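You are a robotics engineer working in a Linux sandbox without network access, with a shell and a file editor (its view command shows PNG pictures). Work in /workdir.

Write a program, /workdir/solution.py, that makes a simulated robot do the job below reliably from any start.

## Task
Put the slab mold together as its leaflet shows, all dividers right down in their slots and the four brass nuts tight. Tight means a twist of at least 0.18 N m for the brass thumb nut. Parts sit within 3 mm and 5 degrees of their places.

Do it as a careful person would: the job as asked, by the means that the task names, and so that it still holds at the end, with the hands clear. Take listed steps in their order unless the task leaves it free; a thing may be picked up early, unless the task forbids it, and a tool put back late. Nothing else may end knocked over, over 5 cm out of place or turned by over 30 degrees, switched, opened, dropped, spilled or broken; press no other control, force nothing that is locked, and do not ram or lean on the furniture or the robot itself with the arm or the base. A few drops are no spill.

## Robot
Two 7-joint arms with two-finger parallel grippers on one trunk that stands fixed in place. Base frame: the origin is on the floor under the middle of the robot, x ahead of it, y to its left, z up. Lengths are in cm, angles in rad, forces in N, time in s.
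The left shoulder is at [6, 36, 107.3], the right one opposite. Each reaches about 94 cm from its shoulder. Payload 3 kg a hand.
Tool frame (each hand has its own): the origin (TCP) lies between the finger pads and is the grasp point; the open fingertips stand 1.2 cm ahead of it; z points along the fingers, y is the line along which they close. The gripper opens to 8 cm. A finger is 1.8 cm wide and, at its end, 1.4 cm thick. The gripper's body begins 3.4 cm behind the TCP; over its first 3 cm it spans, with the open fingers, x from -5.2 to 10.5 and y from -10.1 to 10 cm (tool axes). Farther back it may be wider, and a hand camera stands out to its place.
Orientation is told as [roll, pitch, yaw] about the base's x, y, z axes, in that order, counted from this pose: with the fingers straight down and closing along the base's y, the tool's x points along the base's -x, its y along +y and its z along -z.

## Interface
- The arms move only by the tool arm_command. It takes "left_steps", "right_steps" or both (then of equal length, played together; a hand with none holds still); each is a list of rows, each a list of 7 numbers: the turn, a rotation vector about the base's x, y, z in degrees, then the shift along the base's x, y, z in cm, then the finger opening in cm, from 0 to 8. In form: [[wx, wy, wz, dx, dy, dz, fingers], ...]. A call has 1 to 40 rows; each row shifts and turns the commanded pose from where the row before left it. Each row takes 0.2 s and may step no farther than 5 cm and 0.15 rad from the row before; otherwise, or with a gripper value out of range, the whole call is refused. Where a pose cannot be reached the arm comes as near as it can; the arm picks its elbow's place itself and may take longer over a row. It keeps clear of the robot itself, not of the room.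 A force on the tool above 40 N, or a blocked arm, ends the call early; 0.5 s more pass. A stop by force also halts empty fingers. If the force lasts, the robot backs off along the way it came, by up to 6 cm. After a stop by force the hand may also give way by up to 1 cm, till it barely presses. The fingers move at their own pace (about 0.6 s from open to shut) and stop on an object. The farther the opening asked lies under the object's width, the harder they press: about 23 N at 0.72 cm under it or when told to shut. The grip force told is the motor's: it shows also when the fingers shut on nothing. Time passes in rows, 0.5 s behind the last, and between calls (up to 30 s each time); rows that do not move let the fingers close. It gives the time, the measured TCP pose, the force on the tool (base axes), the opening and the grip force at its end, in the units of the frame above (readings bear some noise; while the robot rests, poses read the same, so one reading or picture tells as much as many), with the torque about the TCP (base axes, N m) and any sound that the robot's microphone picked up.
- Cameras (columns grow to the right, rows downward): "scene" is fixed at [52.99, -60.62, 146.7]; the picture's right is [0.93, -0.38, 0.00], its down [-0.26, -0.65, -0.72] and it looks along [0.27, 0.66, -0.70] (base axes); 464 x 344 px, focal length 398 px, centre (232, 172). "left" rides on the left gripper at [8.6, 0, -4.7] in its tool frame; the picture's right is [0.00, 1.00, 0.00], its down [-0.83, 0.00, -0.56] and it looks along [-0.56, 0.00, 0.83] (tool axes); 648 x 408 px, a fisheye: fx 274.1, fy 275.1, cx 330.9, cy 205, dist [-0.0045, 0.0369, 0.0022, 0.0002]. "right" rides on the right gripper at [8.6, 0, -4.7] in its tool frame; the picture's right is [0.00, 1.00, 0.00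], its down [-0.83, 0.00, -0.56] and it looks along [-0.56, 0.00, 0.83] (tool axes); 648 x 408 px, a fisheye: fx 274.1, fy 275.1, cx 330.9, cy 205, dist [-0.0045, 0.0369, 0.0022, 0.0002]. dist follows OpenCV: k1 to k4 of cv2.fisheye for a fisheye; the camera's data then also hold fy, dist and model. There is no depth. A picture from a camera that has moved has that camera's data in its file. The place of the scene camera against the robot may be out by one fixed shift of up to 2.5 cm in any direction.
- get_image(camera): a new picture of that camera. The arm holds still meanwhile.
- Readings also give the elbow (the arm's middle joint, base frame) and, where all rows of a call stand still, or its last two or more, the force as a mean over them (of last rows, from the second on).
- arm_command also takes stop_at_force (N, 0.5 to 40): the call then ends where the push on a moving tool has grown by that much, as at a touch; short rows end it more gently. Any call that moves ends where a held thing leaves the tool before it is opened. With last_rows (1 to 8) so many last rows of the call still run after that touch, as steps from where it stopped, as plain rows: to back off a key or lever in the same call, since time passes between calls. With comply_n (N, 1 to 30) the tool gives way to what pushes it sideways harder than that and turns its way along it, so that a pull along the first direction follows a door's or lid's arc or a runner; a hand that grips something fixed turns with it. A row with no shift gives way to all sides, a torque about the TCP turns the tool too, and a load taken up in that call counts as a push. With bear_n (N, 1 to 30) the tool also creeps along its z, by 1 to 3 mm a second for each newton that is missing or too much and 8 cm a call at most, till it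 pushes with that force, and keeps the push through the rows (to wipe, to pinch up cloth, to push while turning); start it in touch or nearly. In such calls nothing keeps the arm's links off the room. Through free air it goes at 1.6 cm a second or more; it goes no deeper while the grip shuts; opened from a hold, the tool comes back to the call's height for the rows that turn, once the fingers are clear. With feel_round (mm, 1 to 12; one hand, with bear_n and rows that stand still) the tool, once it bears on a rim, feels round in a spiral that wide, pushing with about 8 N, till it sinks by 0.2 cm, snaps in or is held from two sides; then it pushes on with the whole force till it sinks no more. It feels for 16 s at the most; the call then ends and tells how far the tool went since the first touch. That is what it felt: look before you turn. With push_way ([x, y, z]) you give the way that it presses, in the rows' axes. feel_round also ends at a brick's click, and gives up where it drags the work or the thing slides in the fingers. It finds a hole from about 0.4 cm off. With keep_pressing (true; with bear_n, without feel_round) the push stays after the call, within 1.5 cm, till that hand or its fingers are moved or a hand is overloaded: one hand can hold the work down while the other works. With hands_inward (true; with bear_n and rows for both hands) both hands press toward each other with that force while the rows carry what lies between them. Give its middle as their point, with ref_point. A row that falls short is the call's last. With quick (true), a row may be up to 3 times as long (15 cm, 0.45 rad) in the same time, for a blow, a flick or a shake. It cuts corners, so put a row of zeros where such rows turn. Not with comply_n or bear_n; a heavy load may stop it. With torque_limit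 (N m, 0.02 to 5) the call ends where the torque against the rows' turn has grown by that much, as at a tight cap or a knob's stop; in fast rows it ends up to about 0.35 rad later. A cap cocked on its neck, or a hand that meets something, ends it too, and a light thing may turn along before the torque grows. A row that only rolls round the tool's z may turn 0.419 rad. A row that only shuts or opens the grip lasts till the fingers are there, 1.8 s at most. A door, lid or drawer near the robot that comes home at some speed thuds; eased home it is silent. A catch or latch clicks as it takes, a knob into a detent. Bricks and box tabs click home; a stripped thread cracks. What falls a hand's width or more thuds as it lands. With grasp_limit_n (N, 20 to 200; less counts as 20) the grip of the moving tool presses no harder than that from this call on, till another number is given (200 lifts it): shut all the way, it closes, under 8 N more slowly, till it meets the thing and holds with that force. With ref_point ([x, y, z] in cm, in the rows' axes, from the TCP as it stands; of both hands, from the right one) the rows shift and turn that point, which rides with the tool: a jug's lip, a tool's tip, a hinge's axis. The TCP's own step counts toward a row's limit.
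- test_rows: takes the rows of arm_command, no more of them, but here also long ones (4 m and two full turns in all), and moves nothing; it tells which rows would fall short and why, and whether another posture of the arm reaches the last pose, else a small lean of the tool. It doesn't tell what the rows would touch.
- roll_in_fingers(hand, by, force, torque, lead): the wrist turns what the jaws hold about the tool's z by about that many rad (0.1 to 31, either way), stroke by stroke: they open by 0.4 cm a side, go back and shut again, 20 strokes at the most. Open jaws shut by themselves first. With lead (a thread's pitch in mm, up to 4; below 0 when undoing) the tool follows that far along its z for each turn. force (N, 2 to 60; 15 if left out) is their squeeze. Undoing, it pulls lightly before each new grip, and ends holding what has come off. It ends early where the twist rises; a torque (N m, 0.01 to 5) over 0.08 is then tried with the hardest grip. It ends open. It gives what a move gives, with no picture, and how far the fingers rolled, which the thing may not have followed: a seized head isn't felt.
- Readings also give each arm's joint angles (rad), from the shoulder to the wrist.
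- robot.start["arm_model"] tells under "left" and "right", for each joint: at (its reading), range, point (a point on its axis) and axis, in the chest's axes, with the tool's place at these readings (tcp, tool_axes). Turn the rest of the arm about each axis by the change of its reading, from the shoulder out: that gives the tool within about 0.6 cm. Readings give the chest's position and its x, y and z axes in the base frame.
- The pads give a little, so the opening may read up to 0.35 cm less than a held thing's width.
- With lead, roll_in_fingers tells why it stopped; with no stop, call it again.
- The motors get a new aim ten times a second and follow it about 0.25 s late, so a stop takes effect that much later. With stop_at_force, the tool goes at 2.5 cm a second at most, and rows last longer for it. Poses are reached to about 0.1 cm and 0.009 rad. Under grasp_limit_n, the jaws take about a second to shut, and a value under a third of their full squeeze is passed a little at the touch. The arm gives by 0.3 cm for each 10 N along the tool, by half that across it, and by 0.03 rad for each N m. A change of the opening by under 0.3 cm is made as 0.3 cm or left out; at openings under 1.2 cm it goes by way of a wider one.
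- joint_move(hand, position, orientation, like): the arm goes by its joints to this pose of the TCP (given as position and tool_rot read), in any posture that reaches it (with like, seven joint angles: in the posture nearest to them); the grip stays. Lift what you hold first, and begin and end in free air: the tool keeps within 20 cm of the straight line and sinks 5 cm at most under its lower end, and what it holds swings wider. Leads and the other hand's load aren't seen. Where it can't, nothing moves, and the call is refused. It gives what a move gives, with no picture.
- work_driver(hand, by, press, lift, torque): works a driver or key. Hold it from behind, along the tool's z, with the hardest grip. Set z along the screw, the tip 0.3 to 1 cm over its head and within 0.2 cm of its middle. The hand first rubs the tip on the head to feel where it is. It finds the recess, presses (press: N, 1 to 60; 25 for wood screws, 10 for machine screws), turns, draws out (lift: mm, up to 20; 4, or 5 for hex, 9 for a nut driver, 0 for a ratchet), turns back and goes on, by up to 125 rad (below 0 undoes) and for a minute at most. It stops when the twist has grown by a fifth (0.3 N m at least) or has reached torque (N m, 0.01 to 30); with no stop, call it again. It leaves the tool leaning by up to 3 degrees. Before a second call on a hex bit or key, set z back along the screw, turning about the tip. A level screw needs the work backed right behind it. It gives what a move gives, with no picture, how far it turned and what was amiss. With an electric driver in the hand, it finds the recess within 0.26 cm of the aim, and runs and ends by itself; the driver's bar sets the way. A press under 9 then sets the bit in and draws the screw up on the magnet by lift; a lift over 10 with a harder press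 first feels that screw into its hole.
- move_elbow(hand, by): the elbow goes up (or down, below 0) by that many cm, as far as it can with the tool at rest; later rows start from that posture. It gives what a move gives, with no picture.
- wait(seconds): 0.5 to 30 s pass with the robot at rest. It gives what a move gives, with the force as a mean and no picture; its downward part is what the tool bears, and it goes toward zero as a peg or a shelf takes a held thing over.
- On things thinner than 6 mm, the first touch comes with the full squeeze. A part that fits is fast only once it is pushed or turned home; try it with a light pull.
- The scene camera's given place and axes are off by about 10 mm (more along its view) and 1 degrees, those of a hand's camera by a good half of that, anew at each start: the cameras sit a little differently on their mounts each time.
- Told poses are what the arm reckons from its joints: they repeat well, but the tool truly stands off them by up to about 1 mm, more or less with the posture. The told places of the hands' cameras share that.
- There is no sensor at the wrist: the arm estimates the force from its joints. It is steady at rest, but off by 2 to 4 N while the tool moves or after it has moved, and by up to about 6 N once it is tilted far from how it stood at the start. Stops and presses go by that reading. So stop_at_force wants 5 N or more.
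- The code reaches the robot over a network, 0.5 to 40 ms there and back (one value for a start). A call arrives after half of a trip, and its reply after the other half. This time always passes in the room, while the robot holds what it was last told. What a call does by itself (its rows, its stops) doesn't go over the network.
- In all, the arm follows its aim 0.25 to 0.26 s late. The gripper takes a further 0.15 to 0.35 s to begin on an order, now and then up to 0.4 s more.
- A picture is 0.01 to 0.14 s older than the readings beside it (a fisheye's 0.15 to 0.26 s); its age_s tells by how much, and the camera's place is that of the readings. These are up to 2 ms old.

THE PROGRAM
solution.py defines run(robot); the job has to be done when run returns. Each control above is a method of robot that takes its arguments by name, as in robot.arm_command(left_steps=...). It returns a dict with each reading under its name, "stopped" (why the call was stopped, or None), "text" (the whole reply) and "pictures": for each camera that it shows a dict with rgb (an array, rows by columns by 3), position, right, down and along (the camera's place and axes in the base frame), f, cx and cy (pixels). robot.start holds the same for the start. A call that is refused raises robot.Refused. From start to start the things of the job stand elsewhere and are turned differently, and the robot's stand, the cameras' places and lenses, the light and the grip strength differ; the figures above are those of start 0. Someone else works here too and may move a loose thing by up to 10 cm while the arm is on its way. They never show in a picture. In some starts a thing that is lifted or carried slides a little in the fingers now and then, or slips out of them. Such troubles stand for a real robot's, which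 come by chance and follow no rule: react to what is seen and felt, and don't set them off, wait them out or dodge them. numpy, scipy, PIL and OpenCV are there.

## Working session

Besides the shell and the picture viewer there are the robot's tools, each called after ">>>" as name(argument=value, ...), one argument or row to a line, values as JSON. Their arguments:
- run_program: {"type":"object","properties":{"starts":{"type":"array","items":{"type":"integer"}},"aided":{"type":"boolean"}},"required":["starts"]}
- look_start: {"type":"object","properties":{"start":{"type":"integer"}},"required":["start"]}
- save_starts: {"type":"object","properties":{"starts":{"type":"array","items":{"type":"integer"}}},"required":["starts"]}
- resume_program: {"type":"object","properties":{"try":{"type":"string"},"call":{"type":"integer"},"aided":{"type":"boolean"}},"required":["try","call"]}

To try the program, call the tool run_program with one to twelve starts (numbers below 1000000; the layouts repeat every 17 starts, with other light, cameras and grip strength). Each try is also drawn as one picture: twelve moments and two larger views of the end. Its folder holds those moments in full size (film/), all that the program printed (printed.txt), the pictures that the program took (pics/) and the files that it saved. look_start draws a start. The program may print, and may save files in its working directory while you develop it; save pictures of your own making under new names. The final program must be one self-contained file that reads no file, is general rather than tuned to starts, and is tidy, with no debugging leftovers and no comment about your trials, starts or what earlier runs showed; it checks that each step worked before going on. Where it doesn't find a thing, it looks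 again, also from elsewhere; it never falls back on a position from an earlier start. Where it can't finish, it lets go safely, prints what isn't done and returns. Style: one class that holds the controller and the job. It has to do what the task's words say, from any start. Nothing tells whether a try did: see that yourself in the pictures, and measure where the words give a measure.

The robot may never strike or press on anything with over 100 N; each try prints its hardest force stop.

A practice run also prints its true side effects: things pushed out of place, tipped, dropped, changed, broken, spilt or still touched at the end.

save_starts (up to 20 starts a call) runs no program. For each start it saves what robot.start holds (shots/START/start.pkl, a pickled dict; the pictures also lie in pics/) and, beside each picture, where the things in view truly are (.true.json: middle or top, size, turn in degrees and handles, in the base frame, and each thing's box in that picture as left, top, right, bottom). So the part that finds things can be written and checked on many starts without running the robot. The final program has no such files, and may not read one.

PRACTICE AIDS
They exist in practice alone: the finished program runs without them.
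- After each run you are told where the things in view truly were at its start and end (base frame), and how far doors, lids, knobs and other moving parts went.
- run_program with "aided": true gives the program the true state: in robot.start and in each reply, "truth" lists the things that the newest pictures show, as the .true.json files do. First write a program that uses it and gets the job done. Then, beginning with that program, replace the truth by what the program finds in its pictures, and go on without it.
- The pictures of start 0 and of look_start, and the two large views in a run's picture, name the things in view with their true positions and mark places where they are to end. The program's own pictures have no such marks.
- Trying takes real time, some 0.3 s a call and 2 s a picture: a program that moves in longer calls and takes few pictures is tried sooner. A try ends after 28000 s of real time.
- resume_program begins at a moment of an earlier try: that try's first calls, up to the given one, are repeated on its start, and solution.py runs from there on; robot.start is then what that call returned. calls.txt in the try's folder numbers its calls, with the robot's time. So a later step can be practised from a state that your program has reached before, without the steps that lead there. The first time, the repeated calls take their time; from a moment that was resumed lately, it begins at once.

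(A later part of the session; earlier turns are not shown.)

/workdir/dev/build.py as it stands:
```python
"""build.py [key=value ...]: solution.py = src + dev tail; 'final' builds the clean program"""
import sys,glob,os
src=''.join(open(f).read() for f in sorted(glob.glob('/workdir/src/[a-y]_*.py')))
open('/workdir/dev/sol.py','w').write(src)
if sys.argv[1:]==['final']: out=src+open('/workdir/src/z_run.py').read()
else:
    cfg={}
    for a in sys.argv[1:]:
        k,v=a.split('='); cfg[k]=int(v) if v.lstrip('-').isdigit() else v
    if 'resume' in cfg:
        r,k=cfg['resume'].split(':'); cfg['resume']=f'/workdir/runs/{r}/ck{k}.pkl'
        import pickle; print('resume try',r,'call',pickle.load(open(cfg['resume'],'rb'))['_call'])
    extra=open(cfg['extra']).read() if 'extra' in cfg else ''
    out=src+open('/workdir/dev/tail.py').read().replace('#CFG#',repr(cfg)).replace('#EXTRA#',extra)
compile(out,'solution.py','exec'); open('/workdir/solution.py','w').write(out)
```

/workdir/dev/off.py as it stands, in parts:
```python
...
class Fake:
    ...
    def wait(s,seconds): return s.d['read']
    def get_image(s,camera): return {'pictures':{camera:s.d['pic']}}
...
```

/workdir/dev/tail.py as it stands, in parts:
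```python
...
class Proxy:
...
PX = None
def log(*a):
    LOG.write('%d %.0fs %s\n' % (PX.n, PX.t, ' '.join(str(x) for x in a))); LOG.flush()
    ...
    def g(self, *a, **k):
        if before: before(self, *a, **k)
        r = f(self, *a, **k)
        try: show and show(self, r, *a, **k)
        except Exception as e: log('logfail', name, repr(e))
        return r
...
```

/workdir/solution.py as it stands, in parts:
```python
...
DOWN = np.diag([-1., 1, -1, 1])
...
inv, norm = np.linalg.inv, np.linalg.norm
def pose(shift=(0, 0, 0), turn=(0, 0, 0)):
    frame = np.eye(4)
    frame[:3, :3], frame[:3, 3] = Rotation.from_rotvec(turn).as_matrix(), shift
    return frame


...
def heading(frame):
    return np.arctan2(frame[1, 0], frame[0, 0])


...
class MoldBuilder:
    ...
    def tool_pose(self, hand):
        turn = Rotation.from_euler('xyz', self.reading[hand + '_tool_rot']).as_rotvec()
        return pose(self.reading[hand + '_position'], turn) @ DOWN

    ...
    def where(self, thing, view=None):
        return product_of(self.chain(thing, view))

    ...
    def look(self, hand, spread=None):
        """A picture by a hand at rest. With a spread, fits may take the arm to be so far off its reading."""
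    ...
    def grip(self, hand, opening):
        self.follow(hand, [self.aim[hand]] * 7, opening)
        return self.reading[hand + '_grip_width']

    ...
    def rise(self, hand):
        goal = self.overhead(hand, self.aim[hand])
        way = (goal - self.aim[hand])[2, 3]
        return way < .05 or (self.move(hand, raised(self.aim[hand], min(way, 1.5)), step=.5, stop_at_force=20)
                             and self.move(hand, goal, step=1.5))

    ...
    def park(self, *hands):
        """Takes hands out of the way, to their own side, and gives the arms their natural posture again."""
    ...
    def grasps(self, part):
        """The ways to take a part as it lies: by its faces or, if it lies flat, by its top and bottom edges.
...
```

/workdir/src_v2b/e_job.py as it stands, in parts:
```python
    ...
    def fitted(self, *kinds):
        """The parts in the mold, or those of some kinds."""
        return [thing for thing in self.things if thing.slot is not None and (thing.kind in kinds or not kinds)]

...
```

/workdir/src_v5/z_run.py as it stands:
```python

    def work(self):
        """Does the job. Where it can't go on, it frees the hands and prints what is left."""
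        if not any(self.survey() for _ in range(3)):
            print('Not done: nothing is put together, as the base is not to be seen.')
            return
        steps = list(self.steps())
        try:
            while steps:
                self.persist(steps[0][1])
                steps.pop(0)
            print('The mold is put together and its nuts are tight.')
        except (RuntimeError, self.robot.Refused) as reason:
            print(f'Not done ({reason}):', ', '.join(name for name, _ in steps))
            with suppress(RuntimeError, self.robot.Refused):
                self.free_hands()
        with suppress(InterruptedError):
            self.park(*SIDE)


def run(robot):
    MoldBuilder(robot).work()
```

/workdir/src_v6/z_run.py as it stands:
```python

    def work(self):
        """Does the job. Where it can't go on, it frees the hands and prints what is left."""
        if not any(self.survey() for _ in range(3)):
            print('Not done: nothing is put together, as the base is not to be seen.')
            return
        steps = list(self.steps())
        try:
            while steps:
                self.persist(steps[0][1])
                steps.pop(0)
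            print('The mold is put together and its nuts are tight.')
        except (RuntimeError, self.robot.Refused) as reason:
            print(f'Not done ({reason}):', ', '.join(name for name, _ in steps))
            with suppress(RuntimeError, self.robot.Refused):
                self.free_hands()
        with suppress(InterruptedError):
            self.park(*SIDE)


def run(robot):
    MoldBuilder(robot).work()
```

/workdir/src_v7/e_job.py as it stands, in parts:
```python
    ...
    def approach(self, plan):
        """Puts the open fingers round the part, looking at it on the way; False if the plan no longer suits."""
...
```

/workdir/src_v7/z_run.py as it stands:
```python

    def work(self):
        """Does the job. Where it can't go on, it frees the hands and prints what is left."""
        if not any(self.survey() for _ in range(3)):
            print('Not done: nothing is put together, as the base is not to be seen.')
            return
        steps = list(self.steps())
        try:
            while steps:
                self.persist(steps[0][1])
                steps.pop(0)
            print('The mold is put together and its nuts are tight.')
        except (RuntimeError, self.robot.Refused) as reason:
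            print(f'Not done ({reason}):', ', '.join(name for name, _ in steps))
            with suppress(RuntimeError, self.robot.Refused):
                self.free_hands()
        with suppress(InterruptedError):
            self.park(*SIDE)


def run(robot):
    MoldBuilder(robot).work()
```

View /tmp/m.png

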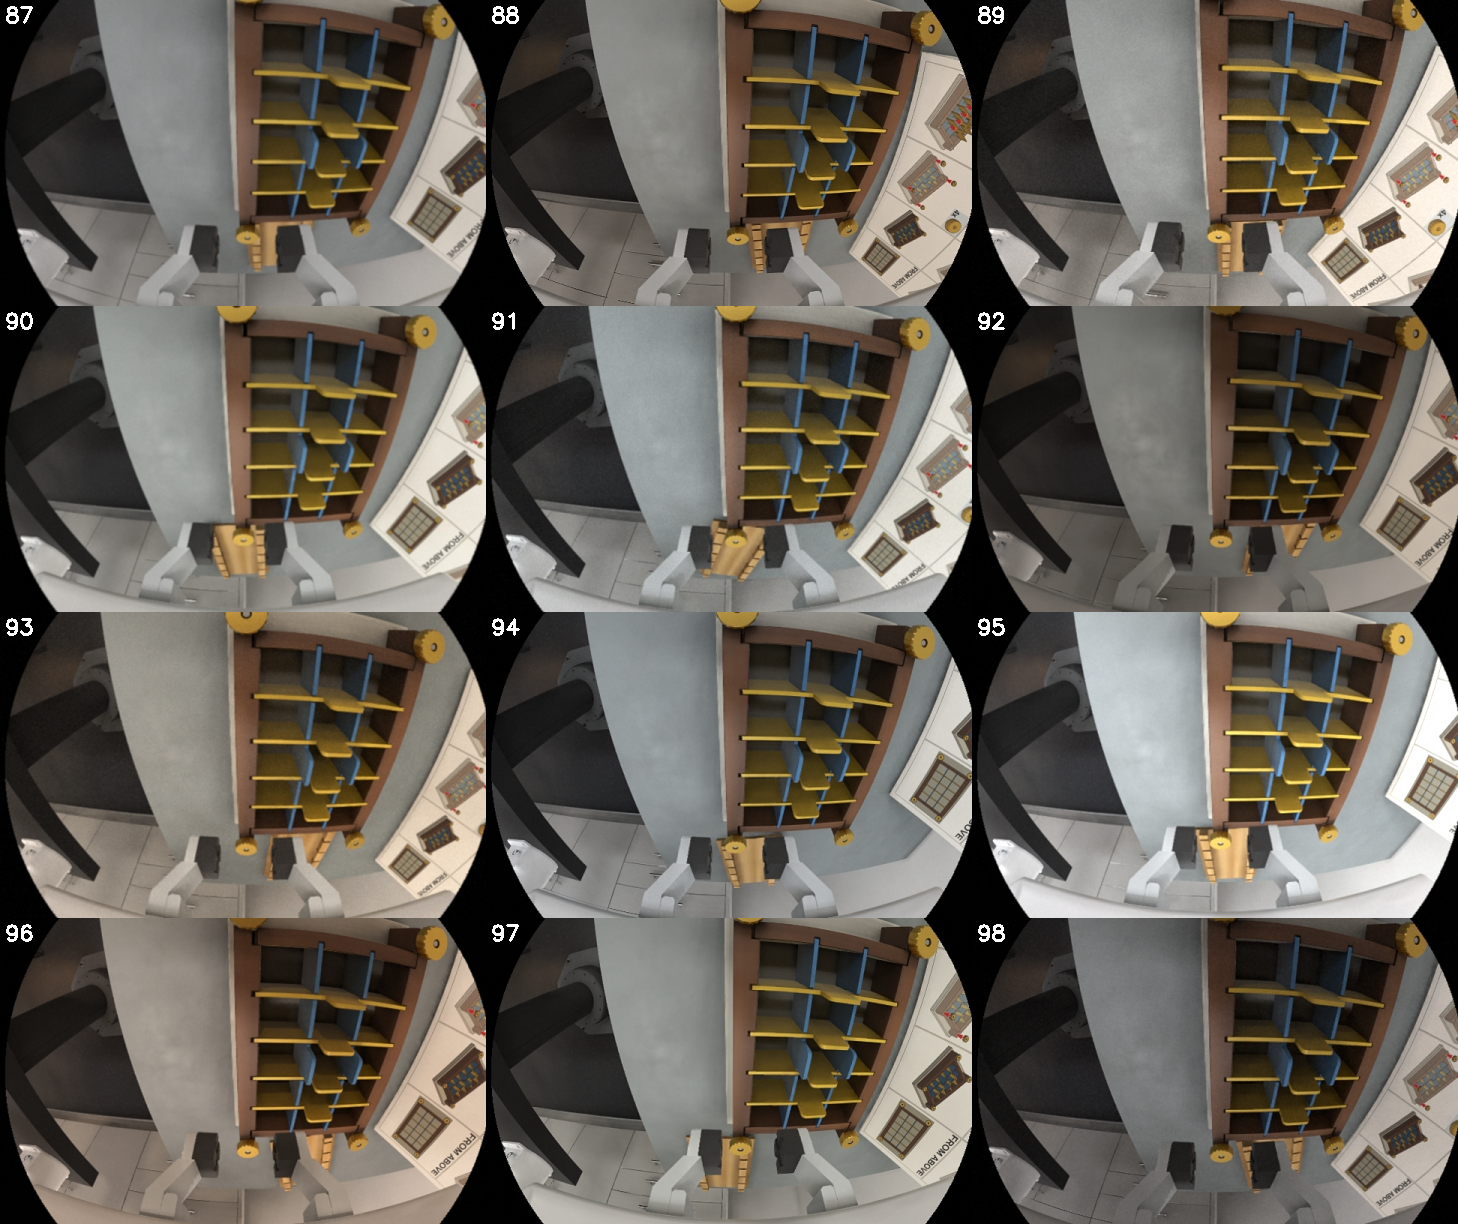

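```bash
cd /workdir && cp solution.py final_v7.py && diff <(sed -n '/def tighten/,/def put_in/p' src_v6/e_job.py) <(sed -n '/def tighten/,/def put_in/p' src/e_job.py) && echo same-tighten; grep -H "STEP 15" runs/024_*/log.txt | cut -c1-90; cat > dev/x_probe.py <<'E'
def probe(m):
    def yaw(hand, part):
        m.look(hand); c = m.where(part)[:3, 3]
        ts = [t for t in PX.truth if 'nut' in t['name'] and norm(np.subtract(t['centre'], c)[:2]) < 1]
        return ts[0]['yaw'] if ts else None
    for part in m.fitted('nut'):
        base = m.where(m.base)
        goals = [(0, base @ part.slot @ pose(turn=(0, 0, 2 * np.pi * k / 8))) for k in range(8)]
        plan = m.plan(part, [g for g in m.grasps(part) if g.ready and g.cost < .1], goals)
        hand = plan.hand
        m.approach(plan); m.failed_picks.clear()
        for way in (-1, 1):
            before = yaw(hand, part)
            m.grip(hand, 0.)
            zero = m.robot.wait(seconds=.6)[hand + '_moment'][2]; out = []
            for n in range(40):
                m.robot.arm_command(**{hand + '_steps': [[0, 0, .5 * way, 0, 0, 0, 0]]})
                m.reading = m.robot.wait(seconds=.6); t = m.reading[hand + '_moment'][2] - zero; out.append('%.2f' % t)
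                if abs(t) >= .19: break
            m.aim[hand] = m.tool_pose(hand); m.grip(hand, plan.opening)
            log('PROBE', 'tighter' if way < 0 else 'looser', 'nut yaw', before, '->', yaw(hand, part), 'moments', *out)
        m.rise(hand); m.park(hand)
E
export OMP_NUM_THREADS=1; python dev/build.py resume=024_start79:15 stop=15 extra=dev/x_probe.py then=probe
```

```text
same-tighten
runs/024_start75/log.txt:1044 2305s === STEP 15 putting the mold back
runs/024_start76/log.txt:1034 2126s === STEP 15 putting the mold back
runs/024_start77/log.txt:1591 2920s === STEP 15 putting the mold back
runs/024_start78/log.txt:1254 2524s === STEP 15 putting the mold back
runs/024_start79/log.txt:1076 2223s === STEP 15 putting the mold back
runs/024_start80/log.txt:1336 2871s === STEP 15 putting the mold back
runs/024_start81/log.txt:1006 2416s === STEP 15 putting the mold back
runs/024_start82/log.txt:1420 2874s === STEP 15 putting the mold back
runs/024_start83/log.txt:1143 2432s === STEP 15 putting the mold back
runs/024_start85/log.txt:1368 3016s === STEP 15 putting the mold back
resume try 024_start79 call 1076
```

>>> resume_program(
  try="024_start79",
  call=1076,
  aided=true,
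)

```text
start 79: the program ran to its end; ended at 2526 s after 280 calls; force stops 0; side effects: none; picture: runs/030_start79/film.png
truly, at the start (base frame, cm): long mold wall middle [80.6, 25.0, 76.0], turned -9.0 degrees; short mold wall middle [66.3, -14.2, 76.0], turned 77.0 degrees; long divider middle [82.2, -11.9, 77.5], turned 13.0 degrees; long mold wall middle [79.2, 30.9, 76.0], turned -2.0 degrees; short mold wall middle [63.9, 18.8, 76.0], turned -84.0 degrees; long divider middle [83.0, -15.1, 77.5], turned 13.0 degrees; cross divider middle [83.7, -18.4, 77.5], turned 13.0 degrees; cross divider middle [84.4, -21.6, 77.5], turned 13.0 degrees; cross divider middle [85.2, -24.8, 77.5], turned 13.0 degrees; cross divider middle [85.9, -28.0, 77.5], turned 13.0 degrees; brass thumb nut middle [70.6, 36.3, 74.7], turned -2.0 degrees; brass thumb nut middle [75.3, 36.3, 74.7], turned -164.0 degrees; brass thumb nut middle [80.5, 36.8, 74.7], turned 86.0 degrees; brass thumb nut middle [92.3, 38.4, 74.7], turned 110.0 degrees; purple soap wedge middle [64.7, 68.3, 76.2], turned -2.0 degrees; purple soap wedge middle [65.1, 60.8, 76.2], turned 178.0 degrees
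truly, at the end (base frame, cm): long mold wall middle [72.5, 6.9, 78.2], turned -89.0 degrees; short mold wall middle [65.7, -2.8, 78.2], turned -179.0 degrees; long divider middle [67.6, 6.8, 79.1], turned 91.0 degrees; long mold wall middle [58.6, 6.7, 78.2], turned 91.0 degrees; short mold wall middle [65.4, 16.4, 78.2], turned 1.0 degrees; long divider middle [63.5, 6.8, 79.1], turned 91.0 degrees; cross divider middle [65.5, 12.3, 79.1], turned 1.0 degrees; cross divider middle [65.5, 8.6, 79.1], turned 1.0 degrees; cross divider middle [65.6, 5.0, 79.1], turned 1.0 degrees; cross divider middle [65.6, 1.3, 79.1], turned 1.0 degrees; brass thumb nut middle [72.3, 18.0, 80.9], turned -8.0 degrees; brass thumb nut middle [58.8, -4.6, 80.9], turned 164.0 degrees; brass thumb nut middle [58.5, 17.8, 80.9], turned 23.0 degrees; brass thumb nut middle [72.6, -4.4, 80.9], turned 51.0 degrees; purple soap wedge middle [65.1, 45.8, 76.2], turned -179.0 degrees; flower drying board middle [77.2, 54.5, 74.9], turned -90.0 degrees
putting the mold back real 644
```

```bash
cd /workdir && python dev/build.py final && cmp solution.py final_v7.py && echo final-restored; grep -E "PROBE|FAILED|STOP|Error" $(ls -d runs/*_start79 | tail -1)/log.txt | cut -c1-260
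```

```text
final-restored
1108 2259s PROBE tighter nut yaw 145.0 -> 145.0 moments 0.12 0.15 0.07 -0.08 -0.06 -0.03 0.14 0.19
1189 2334s PROBE looser nut yaw 145.0 -> 164.0 moments -0.06 -0.03 0.08 -0.03 -0.02 0.05 0.14 0.03 0.10 -0.02 -0.02 -0.02 0.00 0.11 0.03 -0.04 0.11 0.09 -0.04 -0.02 0.11 0.01 0.04 0.02 0.09 0.01 -0.04 0.08 -0.02 -0.08 -0.03 0.03 0.06 0.05 0.08 0.12 0.24
1214 2367s PROBE tighter nut yaw 50.0 -> 50.0 moments 0.09 0.12 0.19
1227 2381s PROBE looser nut yaw 50.0 -> 51.0 moments -0.04 -0.12 -0.24
1278 2437s PROBE tighter nut yaw -9.0 -> -8.0 moments 0.04 0.04 0.09 -0.02 0.03 0.08 0.04 0.10 -0.14 -0.09 -0.05 0.03 0.02 0.08 0.13 0.21
1289 2449s PROBE looser nut yaw -8.0 -> -8.0 moments -0.03 -0.31
1342 2508s PROBE tighter nut yaw 24.0 -> 23.0 moments -0.08 -0.17 -0.05 -0.08 0.00 -0.08 -0.10 -0.01 -0.01 -0.12 0.03 -0.18 -0.08 -0.06 -0.13 -0.09 -0.19
1353 2520s PROBE looser nut yaw 23.0 -> 23.0 moments -0.02 0.22
```

```bash
cd /workdir && cmp solution.py final_v7.py && echo final-in-place; grep -E "rolled|STOP roll|TIGHT" runs/024_start79/log.txt | cut -c1-230 | head -16; echo; grep -E "grip|approach" runs/030_start79/log.txt | cut -c1-120 | head -12
cat > dev/x_probe.py <<'E'
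def probe(m):
    def yaw(hand, part):
        m.robot.get_image(camera=hand); c = m.where(part)[:3, 3]
        ts = [t for t in PX.truth if 'nut' in t['name'] and norm(np.subtract(t['centre'], c)[:2]) < 1]
        return ts[0]['yaw'] if ts else None
    def sweep(name, hand, part, way, blocks, opening):
        out = []
        for _ in range(blocks):
            ts = []
            for n in range(10):
                m.robot.arm_command(**{hand + '_steps': [[0, 0, .5 * way, 0, 0, 0, opening]]})
                m.reading = m.robot.wait(seconds=.6); ts.append(m.reading[hand + '_moment'][2])
            out.append('tool %.1f nut %s M %.2f(%.2f) w %.2f' % (np.degrees(heading(m.tool_pose(hand) @ DOWN)), yaw(hand, part), np.mean(ts), np.std(ts), m.reading[hand + '_grip_width']))
        log('PROBE', name, ' | '.join(out)); m.aim[hand] = m.tool_pose(hand)
    for part in m.fitted('nut'):
        base = m.where(m.base)
        goals = [(0, base @ part.slot @ pose(turn=(0, 0, 2 * np.pi * k / 8))) for k in range(8)]
        plan = m.plan(part, [g for g in m.grasps(part) if g.ready and g.cost < .1], goals)
        hand = plan.hand
        m.approach(plan); m.failed_picks.clear()
        sweep('air+', hand, part, 1, 2, plan.opening); sweep('air-', hand, part, -1, 2, plan.opening)
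        m.grip(hand, 0.)
        sweep('tighter', hand, part, -1, 4, 0); sweep('looser', hand, part, 1, 8, 0); sweep('tighter', hand, part, -1, 10, 0)
        m.grip(hand, plan.opening); m.rise(hand); m.park(hand)
E
export OMP_NUM_THREADS=1; python dev/build.py resume=024_start79:15 stop=15 extra=dev/x_probe.py then=probe
```

```text
final-in-place
839 1141s   rolled [58.9, 17.88, 82.21] [1.0, 1.2, -0.8] 3.142 strokes: 3
843 1193s   rolled [58.86, 17.99, 81.62] [-0.1, 0.5, -1.7] 12.566 strokes: 6
847 1245s   rolled [58.65, 17.83, 81.82] [-0.4, 0.2, -1.3] 12.566 strokes: 6
851 1294s   rolled [58.49, 17.85, 81.78] [-0.8, 0.3, -0.4] 9.32 strokes: 6 stopped:
851 1294s STOP roll_in_fingers the twist at the wrist rose to the torque asked for
855 1354s   rolled [58.54, 17.82, 82.14] [0.2, 0.9, -2.0] 6.213 strokes: 8 stopped
855 1354s STOP roll_in_fingers the twist at the wrist rose to the torque asked for
855 1354s TIGHT True
904 1435s   rolled [59.21, -4.51, 82.26] [-0.5, -0.6, -2.1] 3.142 strokes: 3
908 1487s   rolled [59.23, -4.5, 81.7] [-0.5, 1.5, -1.6] 12.566 strokes: 6
912 1539s   rolled [59.27, -4.55, 81.87] [-0.8, 0.5, -0.5] 12.566 strokes: 6
916 1587s   rolled [59.32, -4.56, 81.63] [-0.8, 1.2, -1.3] 9.739 strokes: 6 stopped
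916 1587s STOP roll_in_fingers the twist at the wrist rose to the torque asked for
920 1640s   rolled [59.29, -4.46, 82.01] [-1.0, 0.2, -1.0] 6.091 strokes: 8 stopped
920 1640s STOP roll_in_fingers the twist at the wrist rose to the torque asked for
920 1640s TIGHT True

1076 0s approach nut right cost 1.2 open 3.4 at [58.87 -4.55 81.97]
1088 2239s grip right 0.0 2.49 25.3 z 7.91
1106 2257s grip right 3.4 3.48 0.1 z 7.91
1111 2262s grip right 0.0 2.46 25.0 z 7.90
1187 2333s grip right 3.4 3.37 0.0 z 7.89
1192 2339s approach nut right cost 1.2 open 3.4 at [72.62 -4.32 81.91]
1204 2357s grip right 0.0 2.53 25.0 z 7.79
1212 2366s grip right 3.4 3.41 0.1 z 7.79
1217 2371s grip right 0.0 2.51 24.6 z 7.79
1225 2379s grip right 3.4 3.41 0.0 z 7.79
1230 2385s approach nut left cost 1.4 open 3.4 at [72.29 17.96 81.70]
1242 2403s grip left 0.0 2.53 25.5 z 7.80
resume try 024_start79 call 1076
```

>>> resume_program(
  try="024_start79",
  call=1076,
  aided=true,
)

```text
start 79: the program ran to its end; ended at 4223 s after 2240 calls; force stops 0; side effects: none; picture: runs/031_start79/film.png
truly, at the start (base frame, cm): long mold wall middle [80.6, 25.0, 76.0], turned -9.0 degrees; short mold wall middle [66.3, -14.2, 76.0], turned 77.0 degrees; long divider middle [82.2, -11.9, 77.5], turned 13.0 degrees; long mold wall middle [79.2, 30.9, 76.0], turned -2.0 degrees; short mold wall middle [63.9, 18.8, 76.0], turned -84.0 degrees; long divider middle [83.0, -15.1, 77.5], turned 13.0 degrees; cross divider middle [83.7, -18.4, 77.5], turned 13.0 degrees; cross divider middle [84.4, -21.6, 77.5], turned 13.0 degrees; cross divider middle [85.2, -24.8, 77.5], turned 13.0 degrees; cross divider middle [85.9, -28.0, 77.5], turned 13.0 degrees; brass thumb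 nut middle [70.6, 36.3, 74.7], turned -2.0 degrees; brass thumb nut middle [75.3, 36.3, 74.7], turned -164.0 degrees; brass thumb nut middle [80.5, 36.8, 74.7], turned 86.0 degrees; brass thumb nut middle [92.3, 38.4, 74.7], turned 110.0 degrees; purple soap wedge middle [64.7, 68.3, 76.2], turned -2.0 degrees; purple soap wedge middle [65.1, 60.8, 76.2], turned 178.0 degrees
truly, at the end (base frame, cm): long mold wall middle [72.4, 6.7, 78.2], turned -90.0 degrees; short mold wall middle [65.5, -2.9, 78.2], turned -180.0 degrees; long divider middle [67.5, 6.7, 79.1], turned 90.0 degrees; long mold wall middle [58.5, 6.7, 78.2], turned 90.0 degrees; short mold wall middle [65.5, 16.3, 78.2], turned 0.0 degrees; long divider middle [63.4, 6.7, 79.1], turned 90.0 degrees; cross divider middle [65.5, 12.2, 79.1], turned 0.0 degrees; cross divider middle [65.5, 8.6, 79.1], turned 0.0 degrees; cross divider middle [65.5, 4.9, 79.1], turned 0.0 degrees; cross divider middle [65.5, 1.2, 79.1], turned 0.0 degrees; brass thumb nut middle [72.3, 17.9, 80.9], turned -10.0 degrees; brass thumb nut middle [58.6, -4.5, 80.9], turned 146.0 degrees; brass thumb nut middle [58.5, 17.9, 80.9], turned 24.0 degrees; brass thumb nut middle [72.4, -4.5, 80.9], turned 50.0 degrees; purple soap wedge middle [65.1, 45.8, 76.2], turned -179.0 degrees; flower drying board middle [77.2, 54.5, 74.9], turned -90.0 degrees
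putting the mold back real 4412
```

```bash
cd /workdir && python dev/build.py final && cmp solution.py final_v7.py && echo final-restored; grep -E "PROBE|FAILED|STOP|Error" $(ls -d runs/*_start79 | tail -1)/log.txt | sed 's/ | /\n        /g' | cut -c1-200
```

```text
final-restored
1127 2273s PROBE air+ tool 81.4 nut 145.0 M -0.12(0.05) w 3.41
        tool 86.4 nut 145.0 M -0.11(0.05) w 3.41
1169 2309s PROBE air- tool 81.4 nut 145.0 M -0.09(0.09) w 3.41
        tool 76.4 nut 145.0 M -0.07(0.06) w 3.41
1254 2384s PROBE tighter tool 71.4 nut 145.0 M -0.20(0.06) w 2.46
        tool 66.7 nut 144.0 M -0.05(0.09) w 2.46
        tool 61.3 nut 143.0 M -0.05(0.05) w 2.51
        tool 56.6 nut 142.0 M -0.04(0.08) w 2.53
1422 2532s PROBE looser tool 61.4 nut 142.0 M -0.14(0.07) w 2.49
        tool 66.4 nut 142.0 M -0.13(0.04) w 2.46
        tool 71.0 nut 144.0 M -0.24(0.08) w 2.46
        tool 76.2 nut 147.0 M -0.28(0.05) w 2.49
        tool 80.9 nut 149.0 M -0.19(0.06) w 2.51
        tool 86.1 nut 151.0 M -0.20(0.06) w 2.53
        tool 91.0 nut 152.0 M -0.20(0.06) w 2.53
        tool 96.3 nut 153.0 M -0.09(0.09) w 2.53
1632 2714s PROBE tighter tool 91.4 nut 152.0 M 0.13(0.06) w 2.53
        tool 86.1 nut 152.0 M -0.02(0.09) w 2.53
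        tool 81.2 nut 152.0 M -0.20(0.08) w 2.49
        tool 76.6 nut 152.0 M -0.07(0.09) w 2.46
        tool 71.7 nut 149.0 M -0.05(0.07) w 2.46
        tool 66.6 nut 147.0 M -0.05(0.10) w 2.49
        tool 61.6 nut 146.0 M 0.01(0.08) w 2.51
        tool 56.5 nut 145.0 M -0.01(0.06) w 2.53
        tool 51.2 nut 145.0 M -0.04(0.08) w 2.53
        tool 46.4 nut 145.0 M -0.07(0.05) w 2.51
1687 2773s PROBE air+ tool 80.9 nut 51.0 M -0.04(0.05) w 3.41
        tool 85.9 nut 51.0 M -0.24(0.09) w 3.41
1729 2809s PROBE air- tool 81.0 nut 51.0 M -0.21(0.06) w 3.41
        tool 75.9 nut 51.0 M -0.10(0.03) w 3.41
1814 2884s PROBE tighter tool 70.8 nut 51.0 M -0.15(0.06) w 2.49
        tool 66.4 nut 51.0 M -0.10(0.08) w 2.46
        tool 61.4 nut 50.0 M 0.20(0.09) w 2.49
        tool 56.3 nut 48.0 M 0.21(0.07) w 2.51
1982 3031s PROBE looser tool 61.0 nut 48.0 M 0.14(0.08) w 2.46
        tool 65.9 nut 49.0 M -0.05(0.07) w 2.46
        tool 70.8 nut 53.0 M -0.17(0.07) w 2.46
        tool 75.6 nut 57.0 M -0.11(0.04) w 2.49
        tool 80.8 nut 63.0 M -0.03(0.05) w 2.46
        tool 86.1 nut 69.0 M 0.06(0.02) w 2.46
        tool 90.9 nut 75.0 M 0.01(0.07) w 2.46
        tool 96.0 nut 80.0 M -0.03(0.03) w 2.46
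2192 3214s PROBE tighter tool 91.1 nut 76.0 M -0.02(0.05) w 2.46
        tool 86.0 nut 71.0 M -0.13(0.03) w 2.46
        tool 81.1 nut 66.0 M -0.14(0.05) w 2.46
        tool 76.3 nut 62.0 M -0.08(0.07) w 2.46
        tool 71.4 nut 58.0 M -0.07(0.07) w 2.46
        tool 66.4 nut 54.0 M -0.10(0.08) w 2.46
        tool 61.3 nut 51.0 M 0.03(0.11) w 2.49
        tool 56.2 nut 50.0 M 0.06(0.08) w 2.51
        tool 51.4 nut 50.0 M 0.07(0.07) w 2.53
        tool 46.1 nut 49.0 M -0.06(0.08) w 2.53
2247 3271s PROBE air+ tool -99.4 nut -9.0 M 0.09(0.07) w 3.37
        tool -94.6 nut -9.0 M 0.01(0.06) w 3.37
2289 3308s PROBE air- tool -99.6 nut -9.0 M 0.03(0.11) w 3.37
        tool -104.6 nut -9.0 M -0.06(0.12) w 3.37
2374 3384s PROBE tighter tool -109.7 nut -9.0 M -0.17(0.06) w 2.49
        tool -114.1 nut -9.0 M -0.04(0.14) w 2.46
        tool -119.2 nut -10.0 M 0.13(0.04) w 2.49
        tool -124.1 nut -12.0 M 0.03(0.05) w 2.51
2542 3530s PROBE looser tool -119.3 nut -12.0 M 0.02(0.07) w 2.46
        tool -114.8 nut -11.0 M -0.12(0.06) w 2.46
        tool -109.7 nut -8.0 M -0.19(0.07) w 2.46
        tool -104.8 nut -3.0 M -0.17(0.05) w 2.46
        tool -99.7 nut 3.0 M -0.12(0.06) w 2.46
        tool -94.6 nut 9.0 M -0.11(0.06) w 2.46
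        tool -89.5 nut 14.0 M -0.14(0.08) w 2.46
        tool -84.7 nut 19.0 M -0.02(0.06) w 2.46
2752 3714s PROBE tighter tool -89.3 nut 15.0 M -0.00(0.06) w 2.46
        tool -94.4 nut 10.0 M -0.02(0.03) w 2.46
        tool -99.3 nut 6.0 M 0.01(0.12) w 2.46
        tool -104.2 nut 2.0 M 0.08(0.07) w 2.46
        tool -109.2 nut -2.0 M 0.15(0.04) w 2.46
        tool -114.0 nut -6.0 M 0.21(0.04) w 2.46
        tool -119.1 nut -8.0 M 0.20(0.05) w 2.51
        tool -124.2 nut -10.0 M 0.11(0.02) w 2.53
        tool -129.1 nut -10.0 M 0.06(0.04) w 2.53
        tool -134.5 nut -11.0 M 0.08(0.05) w 2.53
2807 3773s PROBE air+ tool 95.2 nut 25.0 M -0.11(0.05) w 3.41
        tool 100.2 nut 25.0 M -0.13(0.04) w 3.41
2849 3810s PROBE air- tool 95.3 nut 25.0 M -0.01(0.04) w 3.41
        tool 90.4 nut 25.0 M -0.16(0.10) w 3.41
2934 3886s PROBE tighter tool 85.4 nut 24.0 M -0.16(0.06) w 2.53
        tool 80.4 nut 24.0 M -0.18(0.10) w 2.53
        tool 75.2 nut 24.0 M -0.14(0.08) w 2.49
        tool 70.6 nut 25.0 M -0.33(0.08) w 2.46
3102 4032s PROBE looser tool 75.4 nut 28.0 M -0.51(0.09) w 2.46
        tool 80.1 nut 33.0 M -0.46(0.07) w 2.46
        tool 85.3 nut 39.0 M -0.34(0.08) w 2.46
        tool 90.3 nut 44.0 M -0.20(0.08) w 2.46
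        tool 95.5 nut 50.0 M 0.04(0.04) w 2.46
        tool 100.4 nut 55.0 M -0.03(0.05) w 2.46
        tool 105.2 nut 60.0 M -0.08(0.04) w 2.46
        tool 110.4 nut 65.0 M -0.14(0.06) w 2.46
3312 4215s PROBE tighter tool 105.7 nut 60.0 M -0.13(0.05) w 2.46
        tool 100.6 nut 55.0 M -0.11(0.05) w 2.46
        tool 95.5 nut 50.0 M -0.17(0.06) w 2.46
        tool 90.6 nut 46.0 M 0.05(0.04) w 2.46
        tool 85.6 nut 41.0 M 0.02(0.06) w 2.46
        tool 80.5 nut 36.0 M -0.03(0.06) w 2.46
        tool 75.9 nut 32.0 M 0.05(0.07) w 2.46
        tool 70.8 nut 28.0 M 0.03(0.05) w 2.46
        tool 65.8 nut 26.0 M 0.09(0.07) w 2.49
        tool 60.8 nut 24.0 M 0.19(0.09) w 2.51
```

```bash
cd /workdir && cmp solution.py final_v7.py && echo final-in-place; cat > dev/x_probe.py <<'E'
def probe(m):
    def yaw(hand, part):
        m.robot.get_image(camera=hand); c = m.where(part)[:3, 3]
        ts = [t for t in PX.truth if 'nut' in t['name'] and norm(np.subtract(t['centre'], c)[:2]) < 1]
        return ts[0]['yaw']
    def head(hand): return np.degrees(heading(m.tool_pose(hand) @ DOWN))
    def turn(hand, rows, **k):
        m.reading = m.robot.arm_command(**{hand + '_steps': rows}, **k); m.aim[hand] = m.tool_pose(hand)
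        return bool(m.reading['stopped'])
    for part in m.fitted('nut'):
        base = m.where(m.base)
        goals = [(0, base @ part.slot @ pose(turn=(0, 0, 2 * np.pi * k / 8))) for k in range(8)]
        plan = m.plan(part, [g for g in m.grasps(part) if g.ready and g.cost < .1], goals)
        hand, o = plan.hand, plan.opening
        m.approach(plan); m.failed_picks.clear()
        nut = yaw(hand, part); first = head(hand) + (15.5 - (head(hand) - nut)) % 30
        for name, limits in (('air', (.1, .14, .18)), ('nut', (.18, .25, .32, .4))):
            out = []
            for limit in limits:
                turn(hand, [[0, 0, (first - head(hand)) / 6, 0, 0, 0, o]] * 6)
                if name == 'nut': m.grip(hand, 0.)
                h = head(hand); hit = turn(hand, [[0, 0, -1, 0, 0, 0, o * (name == 'air')]] * 14, torque_limit=limit); h -= head(hand)
                if name == 'nut':
                    m.grip(hand, o); new = yaw(hand, part); first += new - nut
                    out.append('%.2f %s after %.1f deg, nut %+.0f' % (limit, 'MET' if hit else 'no', h, nut - new)); nut = new
                else: out.append('%.2f %s' % (limit, 'MET' if hit else 'no'))
            log('PROBE', name, ' | '.join(out))
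        m.rise(hand); m.park(hand)
E
export OMP_NUM_THREADS=1; python dev/build.py resume=024_start79:15 stop=15 extra=dev/x_probe.py then=probe
```

```text
final-in-place
resume try 024_start79 call 1076
```

>>> resume_program(
  try="024_start79",
  call=1076,
  aided=true,
)

```text
start 79: the program ran to its end; ended at 2501 s after 156 calls; force stops 0; side effects: none; picture: runs/032_start79/film.png
truly, at the start (base frame, cm): long mold wall middle [80.6, 25.0, 76.0], turned -9.0 degrees; short mold wall middle [66.3, -14.2, 76.0], turned 77.0 degrees; long divider middle [82.2, -11.9, 77.5], turned 13.0 degrees; long mold wall middle [79.2, 30.9, 76.0], turned -2.0 degrees; short mold wall middle [63.9, 18.8, 76.0], turned -84.0 degrees; long divider middle [83.0, -15.1, 77.5], turned 13.0 degrees; cross divider middle [83.7, -18.4, 77.5], turned 13.0 degrees; cross divider middle [84.4, -21.6, 77.5], turned 13.0 degrees; cross divider middle [85.2, -24.8, 77.5], turned 13.0 degrees; cross divider middle [85.9, -28.0, 77.5], turned 13.0 degrees; brass thumb nut middle [70.6, 36.3, 74.7], turned -2.0 degrees; brass thumb nut middle [75.3, 36.3, 74.7], turned -164.0 degrees; brass thumb nut middle [80.5, 36.8, 74.7], turned 86.0 degrees; brass thumb nut middle [92.3, 38.4, 74.7], turned 110.0 degrees; purple soap wedge middle [64.7, 68.3, 76.2], turned -2.0 degrees; purple soap wedge middle [65.1, 60.8, 76.2], turned 178.0 degrees
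truly, at the end (base frame, cm): long mold wall middle [72.6, 6.9, 78.2], turned -89.0 degrees; short mold wall middle [65.8, -2.8, 78.2], turned -179.0 degrees; long divider middle [67.7, 6.8, 79.1], turned 91.0 degrees; long mold wall middle [58.7, 6.6, 78.2], turned 91.0 degrees; short mold wall middle [65.4, 16.4, 78.2], turned 1.0 degrees; long divider middle [63.6, 6.7, 79.1], turned 91.0 degrees; cross divider middle [65.5, 12.3, 79.1], turned 1.0 degrees; cross divider middle [65.6, 8.6, 79.1], turned 1.0 degrees; cross divider middle [65.7, 5.0, 79.1], turned 1.0 degrees; cross divider middle [65.7, 1.3, 79.1], turned 1.0 degrees; brass thumb nut middle [72.3, 18.1, 80.9], turned -10.0 degrees; brass thumb nut middle [59.0, -4.6, 80.9], turned 144.0 degrees; brass thumb nut middle [58.5, 17.8, 80.9], turned 23.0 degrees; brass thumb nut middle [72.8, -4.3, 80.9], turned 50.0 degrees; purple soap wedge middle [65.1, 45.8, 76.2], turned -179.0 degrees; flower drying board middle [77.2, 54.5, 74.9], turned -90.0 degrees
putting the mold back real 303
```

```bash
cd /workdir && python dev/build.py final && cmp solution.py final_v7.py && echo final-restored; grep -E "PROBE|FAILED|Error" $(ls -d runs/*_start79 | tail -1)/log.txt | cut -c1-240; grep STOP $(ls -d runs/*_start79 | tail -1)/log.txt | cut -d' ' -f3- | cut -c1-110 | sort | uniq -c | sort -rn | head -8
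```

```text
final-restored
1092 2252s PROBE air 0.10 no | 0.14 no | 0.18 no
1112 2288s PROBE nut 0.18 MET after 0.8 deg, nut +0 | 0.25 MET after 3.0 deg, nut +0 | 0.32 no after 13.6 deg, nut +1 | 0.40 no after 13.9 deg, nut +0
1131 2320s PROBE air 0.10 MET | 0.14 MET | 0.18 no
1151 2354s PROBE nut 0.18 MET after 0.6 deg, nut -1 | 0.25 MET after 1.3 deg, nut +0 | 0.32 MET after 2.6 deg, nut +0 | 0.40 MET after 13.1 deg, nut +1
1170 2387s PROBE air 0.10 no | 0.14 no | 0.18 no
1190 2422s PROBE nut 0.18 MET after 0.6 deg, nut -1 | 0.25 MET after 1.2 deg, nut +0 | 0.32 MET after 3.4 deg, nut +1 | 0.40 no after 13.6 deg, nut +0
1209 2457s PROBE air 0.10 no | 0.14 no | 0.18 no
1229 2495s PROBE nut 0.18 no after 13.8 deg, nut +1 | 0.25 MET after 2.7 deg, nut +0 | 0.32 no after 13.7 deg, nut +1 | 0.40 MET after 2.4 deg, nut +0
      4 STOP arm_command stopped in row 4 (right hand): the torque grew by the amount asked; the commanded pose is now
      3 STOP arm_command stopped in row 3 (right hand): the torque grew by the amount asked; the commanded pose is now
      2 STOP arm_command stopped in row 3 (left hand): the torque grew by the amount asked; the commanded pose is now 
      1 STOP arm_command stopped in row 9 (right hand): the torque grew by the amount asked; the commanded pose is now
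      1 STOP arm_command stopped in row 7 (right hand): the torque grew by the amount asked; the commanded pose is now
      1 STOP arm_command stopped in row 5 (left hand): the torque grew by the amount asked; the commanded pose is now 
      1 STOP arm_command stopped in row 14 (right hand): the torque grew by the amount asked; the commanded pose is no
```

>>> run_program(
  starts=[99,100,101,102,103],
)

```text
start 99: the program ran to its end; ended at 2287 s after 1211 calls; force stops 0; side effects: none; picture: runs/033_start99/film.png
truly, at the start (base frame, cm): long mold wall middle [78.3, 25.3, 76.0], turned 1.0 degrees; short mold wall middle [65.5, -20.4, 76.0], turned 110.0 degrees; long divider middle [83.3, -11.3, 77.5], turned 4.0 degrees; long mold wall middle [82.5, 29.3, 76.0], turned -1.0 degrees; short mold wall middle [63.3, 13.3, 76.0], turned 145.0 degrees; long divider middle [83.6, -14.6, 77.5], turned 4.0 degrees; cross divider middle [83.8, -17.9, 77.5], turned 4.0 degrees; cross divider middle [84.1, -21.2, 77.5], turned 4.0 degrees; cross divider middle [84.3, -24.5, 77.5], turned 4.0 degrees; cross divider middle [84.6, -27.8, 77.5], turned 4.0 degrees; brass thumb nut middle [65.0, 36.6, 74.7], turned 86.0 degrees; brass thumb nut middle [71.1, 35.1, 74.7], turned 44.0 degrees; brass thumb nut middle [79.3, 35.4, 74.7], turned -21.0 degrees; brass thumb nut middle [91.2, 36.0, 74.7], turned 175.0 degrees; purple soap wedge middle [65.1, 45.8, 76.2], turned -179.0 degrees; red soap peony middle [73.9, 47.9, 76.1], turned 50.0 degrees
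truly, at the end (base frame, cm): long mold wall middle [73.1, 6.8, 78.2], turned 90.0 degrees; short mold wall middle [79.9, -2.8, 78.2], turned 180.0 degrees; long divider middle [82.0, 6.8, 79.1], turned 89.0 degrees; long mold wall middle [87.0, 6.7, 78.2], turned -90.0 degrees; short mold wall middle [80.1, 16.3, 78.2], turned 0.0 degrees; long divider middle [77.9, 6.8, 79.1], turned 89.0 degrees; cross divider middle [80.0, 12.3, 79.1], turned 0.0 degrees; cross divider middle [80.0, 8.6, 79.1], turned 0.0 degrees; cross divider middle [80.0, 5.0, 79.1], turned 0.0 degrees; cross divider middle [79.9, 1.3, 79.1], turned 0.0 degrees; brass thumb nut middle [87.0, 17.9, 80.9], turned 32.0 degrees; brass thumb nut middle [73.1, -4.4, 80.9], turned -11.0 degrees; brass thumb nut middle [73.2, 18.0, 80.9], turned -79.0 degrees; brass thumb nut middle [86.9, -4.5, 80.9], turned 120.0 degrees; purple soap wedge middle [65.1, 45.8, 76.2], turned -179.0 degrees; purple soap wedge middle [64.7, 53.3, 76.2], turned 3.0 degrees
Trying again: a cross divider slipped out of the fingers
The mold is put together and its nuts are tight.

start 100: the program ran to its end; ended at 3253 s after 1507 calls; force stops 0; side effects: none; picture: runs/033_start100/film.png
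truly, at the start (base frame, cm): long mold wall middle [81.7, 24.9, 76.0], turned -5.0 degrees; short mold wall middle [63.7, -3.8, 76.0], turned -101.0 degrees; long divider middle [80.0, -13.2, 77.5], turned -3.0 degrees; long mold wall middle [77.3, 31.5, 76.0], turned 4.0 degrees; short mold wall middle [64.6, 12.6, 76.0], turned -124.0 degrees; long divider middle [79.9, -16.5, 77.5], turned -3.0 degrees; cross divider middle [79.7, -19.8, 77.5], turned -3.0 degrees; cross divider middle [79.5, -23.1, 77.5], turned -3.0 degrees; cross divider middle [79.4, -26.4, 77.5], turned -3.0 degrees; cross divider middle [79.2, -29.7, 77.5], turned -3.0 degrees; brass thumb nut middle [64.4, 37.8, 74.7], turned -128.0 degrees; brass thumb nut middle [64.0, 25.0, 74.7], turned 115.0 degrees; brass thumb nut middle [78.1, 40.9, 74.7], turned 67.0 degrees; brass thumb nut middle [88.4, 39.3, 74.7], turned 112.0 degrees; purple soap wedge middle [65.1, 45.8, 76.2], turned -179.0 degrees; red soap peony middle [73.9, 47.9, 76.1], turned 50.0 degrees
truly, at the end (base frame, cm): long mold wall middle [73.3, 6.8, 78.2], turned 90.0 degrees; short mold wall middle [80.2, -2.9, 78.2], turned 180.0 degrees; long divider middle [82.2, 6.8, 79.1], turned 90.0 degrees; long mold wall middle [87.1, 6.7, 78.2], turned -90.0 degrees; short mold wall middle [80.2, 16.3, 78.2], turned 0.0 degrees; long divider middle [78.1, 6.8, 79.1], turned 90.0 degrees; cross divider middle [80.2, 12.3, 79.1], turned 0.0 degrees; cross divider middle [80.2, 8.6, 79.1], turned 0.0 degrees; cross divider middle [80.2, 1.3, 79.1], turned 0.0 degrees; cross divider middle [80.2, 4.9, 79.1], turned 0.0 degrees; brass thumb nut middle [73.3, 17.9, 80.9], turned 80.0 degrees; brass thumb nut middle [87.0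, -4.5, 80.9], turned -43.0 degrees; brass thumb nut middle [73.2, -4.5, 80.9], turned -124.0 degrees; brass thumb nut middle [87.1, 17.9, 80.9], turned -8.0 degrees; divider holder middle [79.5, -22.7, 74.9], turned -93.0 degrees
Trying again: a nut slipped out of the fingers
Trying again: a nut slipped out of the fingers
Trying again: a nut slipped out of the fingers
Trying again: a nut slipped out of the fingers
The mold is put together and its nuts are tight.

start 101: the program ran to its end; ended at 2434 s after 1124 calls; force stops 0; side effects: none; picture: runs/033_start101/film.png
truly, at the start (base frame, cm): long mold wall middle [80.8, 24.6, 76.0], turned 10.0 degrees; short mold wall middle [65.4, -12.4, 76.0], turned 102.0 degrees; long divider middle [79.7, -11.8, 77.5], turned 4.0 degrees; long mold wall middle [81.0, 30.3, 76.0], turned 0.0 degrees; short mold wall middle [62.6, 4.6, 76.0], turned 97.0 degrees; long divider middle [79.9, -15.1, 77.5], turned 4.0 degrees; cross divider middle [80.2, -18.4, 77.5], turned 4.0 degrees; cross divider middle [80.4, -21.7, 77.5], turned 4.0 degrees; cross divider middle [80.7, -25.0, 77.5], turned 4.0 degrees; cross divider middle [80.9, -28.3, 77.5], turned 4.0 degrees; brass thumb nut middle [62.1, 24.0, 74.7], turned -145.0 degrees; brass thumb nut middle [73.8, 38.2, 74.7], turned -82.0 degrees; brass thumb nut middle [83.8, 41.1, 74.7], turned 67.0 degrees; brass thumb nut middle [78.8, 35.2, 74.7], turned -12.0 degrees; divider holder middle [80.3, -20.1, 74.9], turned -86.0 degrees; slab mold base middle [80.0, 6.8, 77.7], turned -90.0 degrees
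truly, at the end (base frame, cm): long mold wall middle [73.1, 6.9, 78.2], turned 89.0 degrees; short mold wall middle [80.0, -2.9, 78.2], turned 179.0 degrees; long divider middle [82.1, 6.7, 79.1], turned 89.0 degrees; long mold wall middle [87.0, 6.7, 78.2], turned -90.0 degrees; short mold wall middle [80.2, 16.3, 78.2], turned -1.0 degrees; long divider middle [78.0, 6.8, 79.1], turned 90.0 degrees; cross divider middle [80.1, 1.3, 79.1], turned -1.0 degrees; cross divider middle [80.1, 4.9, 79.1], turned -1.0 degrees; cross divider middle [80.1, 8.6, 79.1], turned -1.0 degrees; cross divider middle [80.1, 12.2, 79.1], turned -1.0 degrees; brass thumb nut middle [73.0, -4.4, 80.9], turned -156.0 degrees; brass thumb nut middle [87.0, 17.9, 80.9], turned -133.0 degrees; brass thumb nut middle [86.8, -4.5, 80.9], turned 10.0 degrees; brass thumb nut middle [73.2, 18.0, 80.9], turned -68.0 degrees; purple soap wedge middle [65.1, 45.8, 76.2], turned -179.0 degrees; purple soap wedge middle [64.7, 53.3, 76.2], turned 3.0 degrees
The mold is put together and its nuts are tight.

start 102: the program ran to its end; ended at 2098 s after 1038 calls; force stops 0; side effects: none; picture: runs/033_start102/film.png
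truly, at the start (base frame, cm): long mold wall middle [83.0, 24.2, 76.0], turned 3.0 degrees; short mold wall middle [63.7, -2.0, 76.0], turned 125.0 degrees; long divider middle [71.7, -11.4, 77.5], turned -3.0 degrees; long mold wall middle [81.7, 28.8, 76.0], turned -2.0 degrees; short mold wall middle [63.9, 18.7, 76.0], turned -67.0 degrees; long divider middle [71.5, -14.7, 77.5], turned -3.0 degrees; cross divider middle [71.3, -18.0, 77.5], turned -3.0 degrees; cross divider middle [71.1, -21.3, 77.5], turned -3.0 degrees; cross divider middle [70.9, -24.5, 77.5], turned -3.0 degrees; cross divider middle [70.7, -27.8, 77.5], turned -3.0 degrees; brass thumb nut middle [72.1, 40.1, 74.7], turned 162.0 degrees; brass thumb nut middle [65.7, 29.4, 74.7], turned 2.0 degrees; brass thumb nut middle [77.1, 35.8, 74.7], turned -150.0 degrees; brass thumb nut middle [85.8, 33.9, 74.7], turned 105.0 degrees; divider holder middle [71.2, -19.6, 74.9], turned -93.0 degrees; purple soap wedge middle [65.1, 45.8, 76.2], turned -179.0 degrees
truly, at the end (base frame, cm): long mold wall middle [86.8, 6.8, 78.2], turned -90.0 degrees; short mold wall middle [80.0, -2.9, 78.2], turned -180.0 degrees; long divider middle [81.9, 6.7, 79.1], turned 91.0 degrees; long mold wall middle [73.0, 6.7, 78.2], turned 90.0 degrees; short mold wall middle [79.7, 16.3, 78.2], turned 0.0 degrees; long divider middle [77.8, 6.7, 79.1], turned 91.0 degrees; cross divider middle [80.0, 1.2, 79.1], turned 0.0 degrees; cross divider middle [79.9, 4.9, 79.1], turned 0.0 degrees; cross divider middle [79.9, 8.5, 79.1], turned 0.0 degrees; cross divider middle [79.8, 12.2, 79.1], turned 0.0 degrees; brass thumb nut middle [86.8, 17.9, 80.9], turned 155.0 degrees; brass thumb nut middle [73.1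, -4.5, 80.9], turned -47.0 degrees; brass thumb nut middle [73.0, 17.9, 80.9], turned 161.0 degrees; brass thumb nut middle [86.9, -4.5, 80.9], turned 53.0 degrees; purple soap wedge middle [65.1, 45.8, 76.2], turned -179.0 degrees; purple soap wedge middle [64.7, 53.3, 76.2], turned 3.0 degrees
The mold is put together and its nuts are tight.

start 103: the program ran to its end; ended at 2616 s after 1330 calls; force stops 0; side effects: none; picture: runs/033_start103/film.png
truly, at the start (base frame, cm): long mold wall middle [82.5, 34.9, 76.0], turned 6.0 degrees; short mold wall middle [68.3, 9.8, 76.0], turned -82.0 degrees; long divider middle [73.3, -2.0, 77.5], turned -5.0 degrees; long mold wall middle [81.0, 40.3, 76.0], turned 0.0 degrees; short mold wall middle [64.3, 23.2, 76.0], turned 129.0 degrees; long divider middle [73.1, -5.3, 77.5], turned -5.0 degrees; cross divider middle [72.8, -8.6, 77.5], turned -5.0 degrees; cross divider middle [72.5, -11.9, 77.5], turned -5.0 degrees; cross divider middle [72.2, -15.2, 77.5], turned -5.0 degrees; cross divider middle [72.0, -18.5, 77.5], turned -5.0 degrees; brass thumb nut middle [61.4, 43.0, 74.7], turned -162.0 degrees; brass thumb nut middle [67.6, 46.6, 74.7], turned 176.0 degrees; brass thumb nut middle [76.3, 46.7, 74.7], turned 12.0 degrees; brass thumb nut middle [88.0, 50.7, 74.7], turned 25.0 degrees; purple soap wedge middle [65.1, 55.8, 76.2], turned -179.0 degrees; divider holder middle [72.7, -10.2, 74.9], turned -95.0 degrees
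truly, at the end (base frame, cm): long mold wall middle [73.0, 16.7, 78.2], turned 90.0 degrees; short mold wall middle [80.1, 26.3, 78.2], turned 0.0 degrees; long divider middle [77.9, 16.7, 79.1], turned -91.0 degrees; long mold wall middle [86.9, 16.6, 78.2], turned -90.0 degrees; short mold wall middle [79.9, 7.1, 78.2], turned 180.0 degrees; long divider middle [82.0, 16.6, 79.1], turned -91.0 degrees; cross divider middle [79.9, 11.2, 79.1], turned 0.0 degrees; cross divider middle [80.1, 22.1, 79.1], turned 180.0 degrees; cross divider middle [79.9, 14.8, 79.1], turned 180.0 degrees; cross divider middle [80.0, 18.5, 79.1], turned 0.0 degrees; brass thumb nut middle [73.1, 27.9, 80.9], turned 140.0 degrees; brass thumb nut middle [86.9, 27.9, 80.9], turned 128.0 degrees; brass thumb nut middle [73.0, 5.5, 80.9], turned -46.0 degrees; brass thumb nut middle [86.8, 5.5, 80.9], turned -27.0 degrees; flower drying board middle [77.2, 64.5, 74.9], turned -90.0 degrees; red soap peony middle [80.5, 64.5, 76.1], turned 120.0 degrees
Trying again: a cross divider slipped out of the fingers
Trying again: a nut is not where it was
The mold is put together and its nuts are tight.
```

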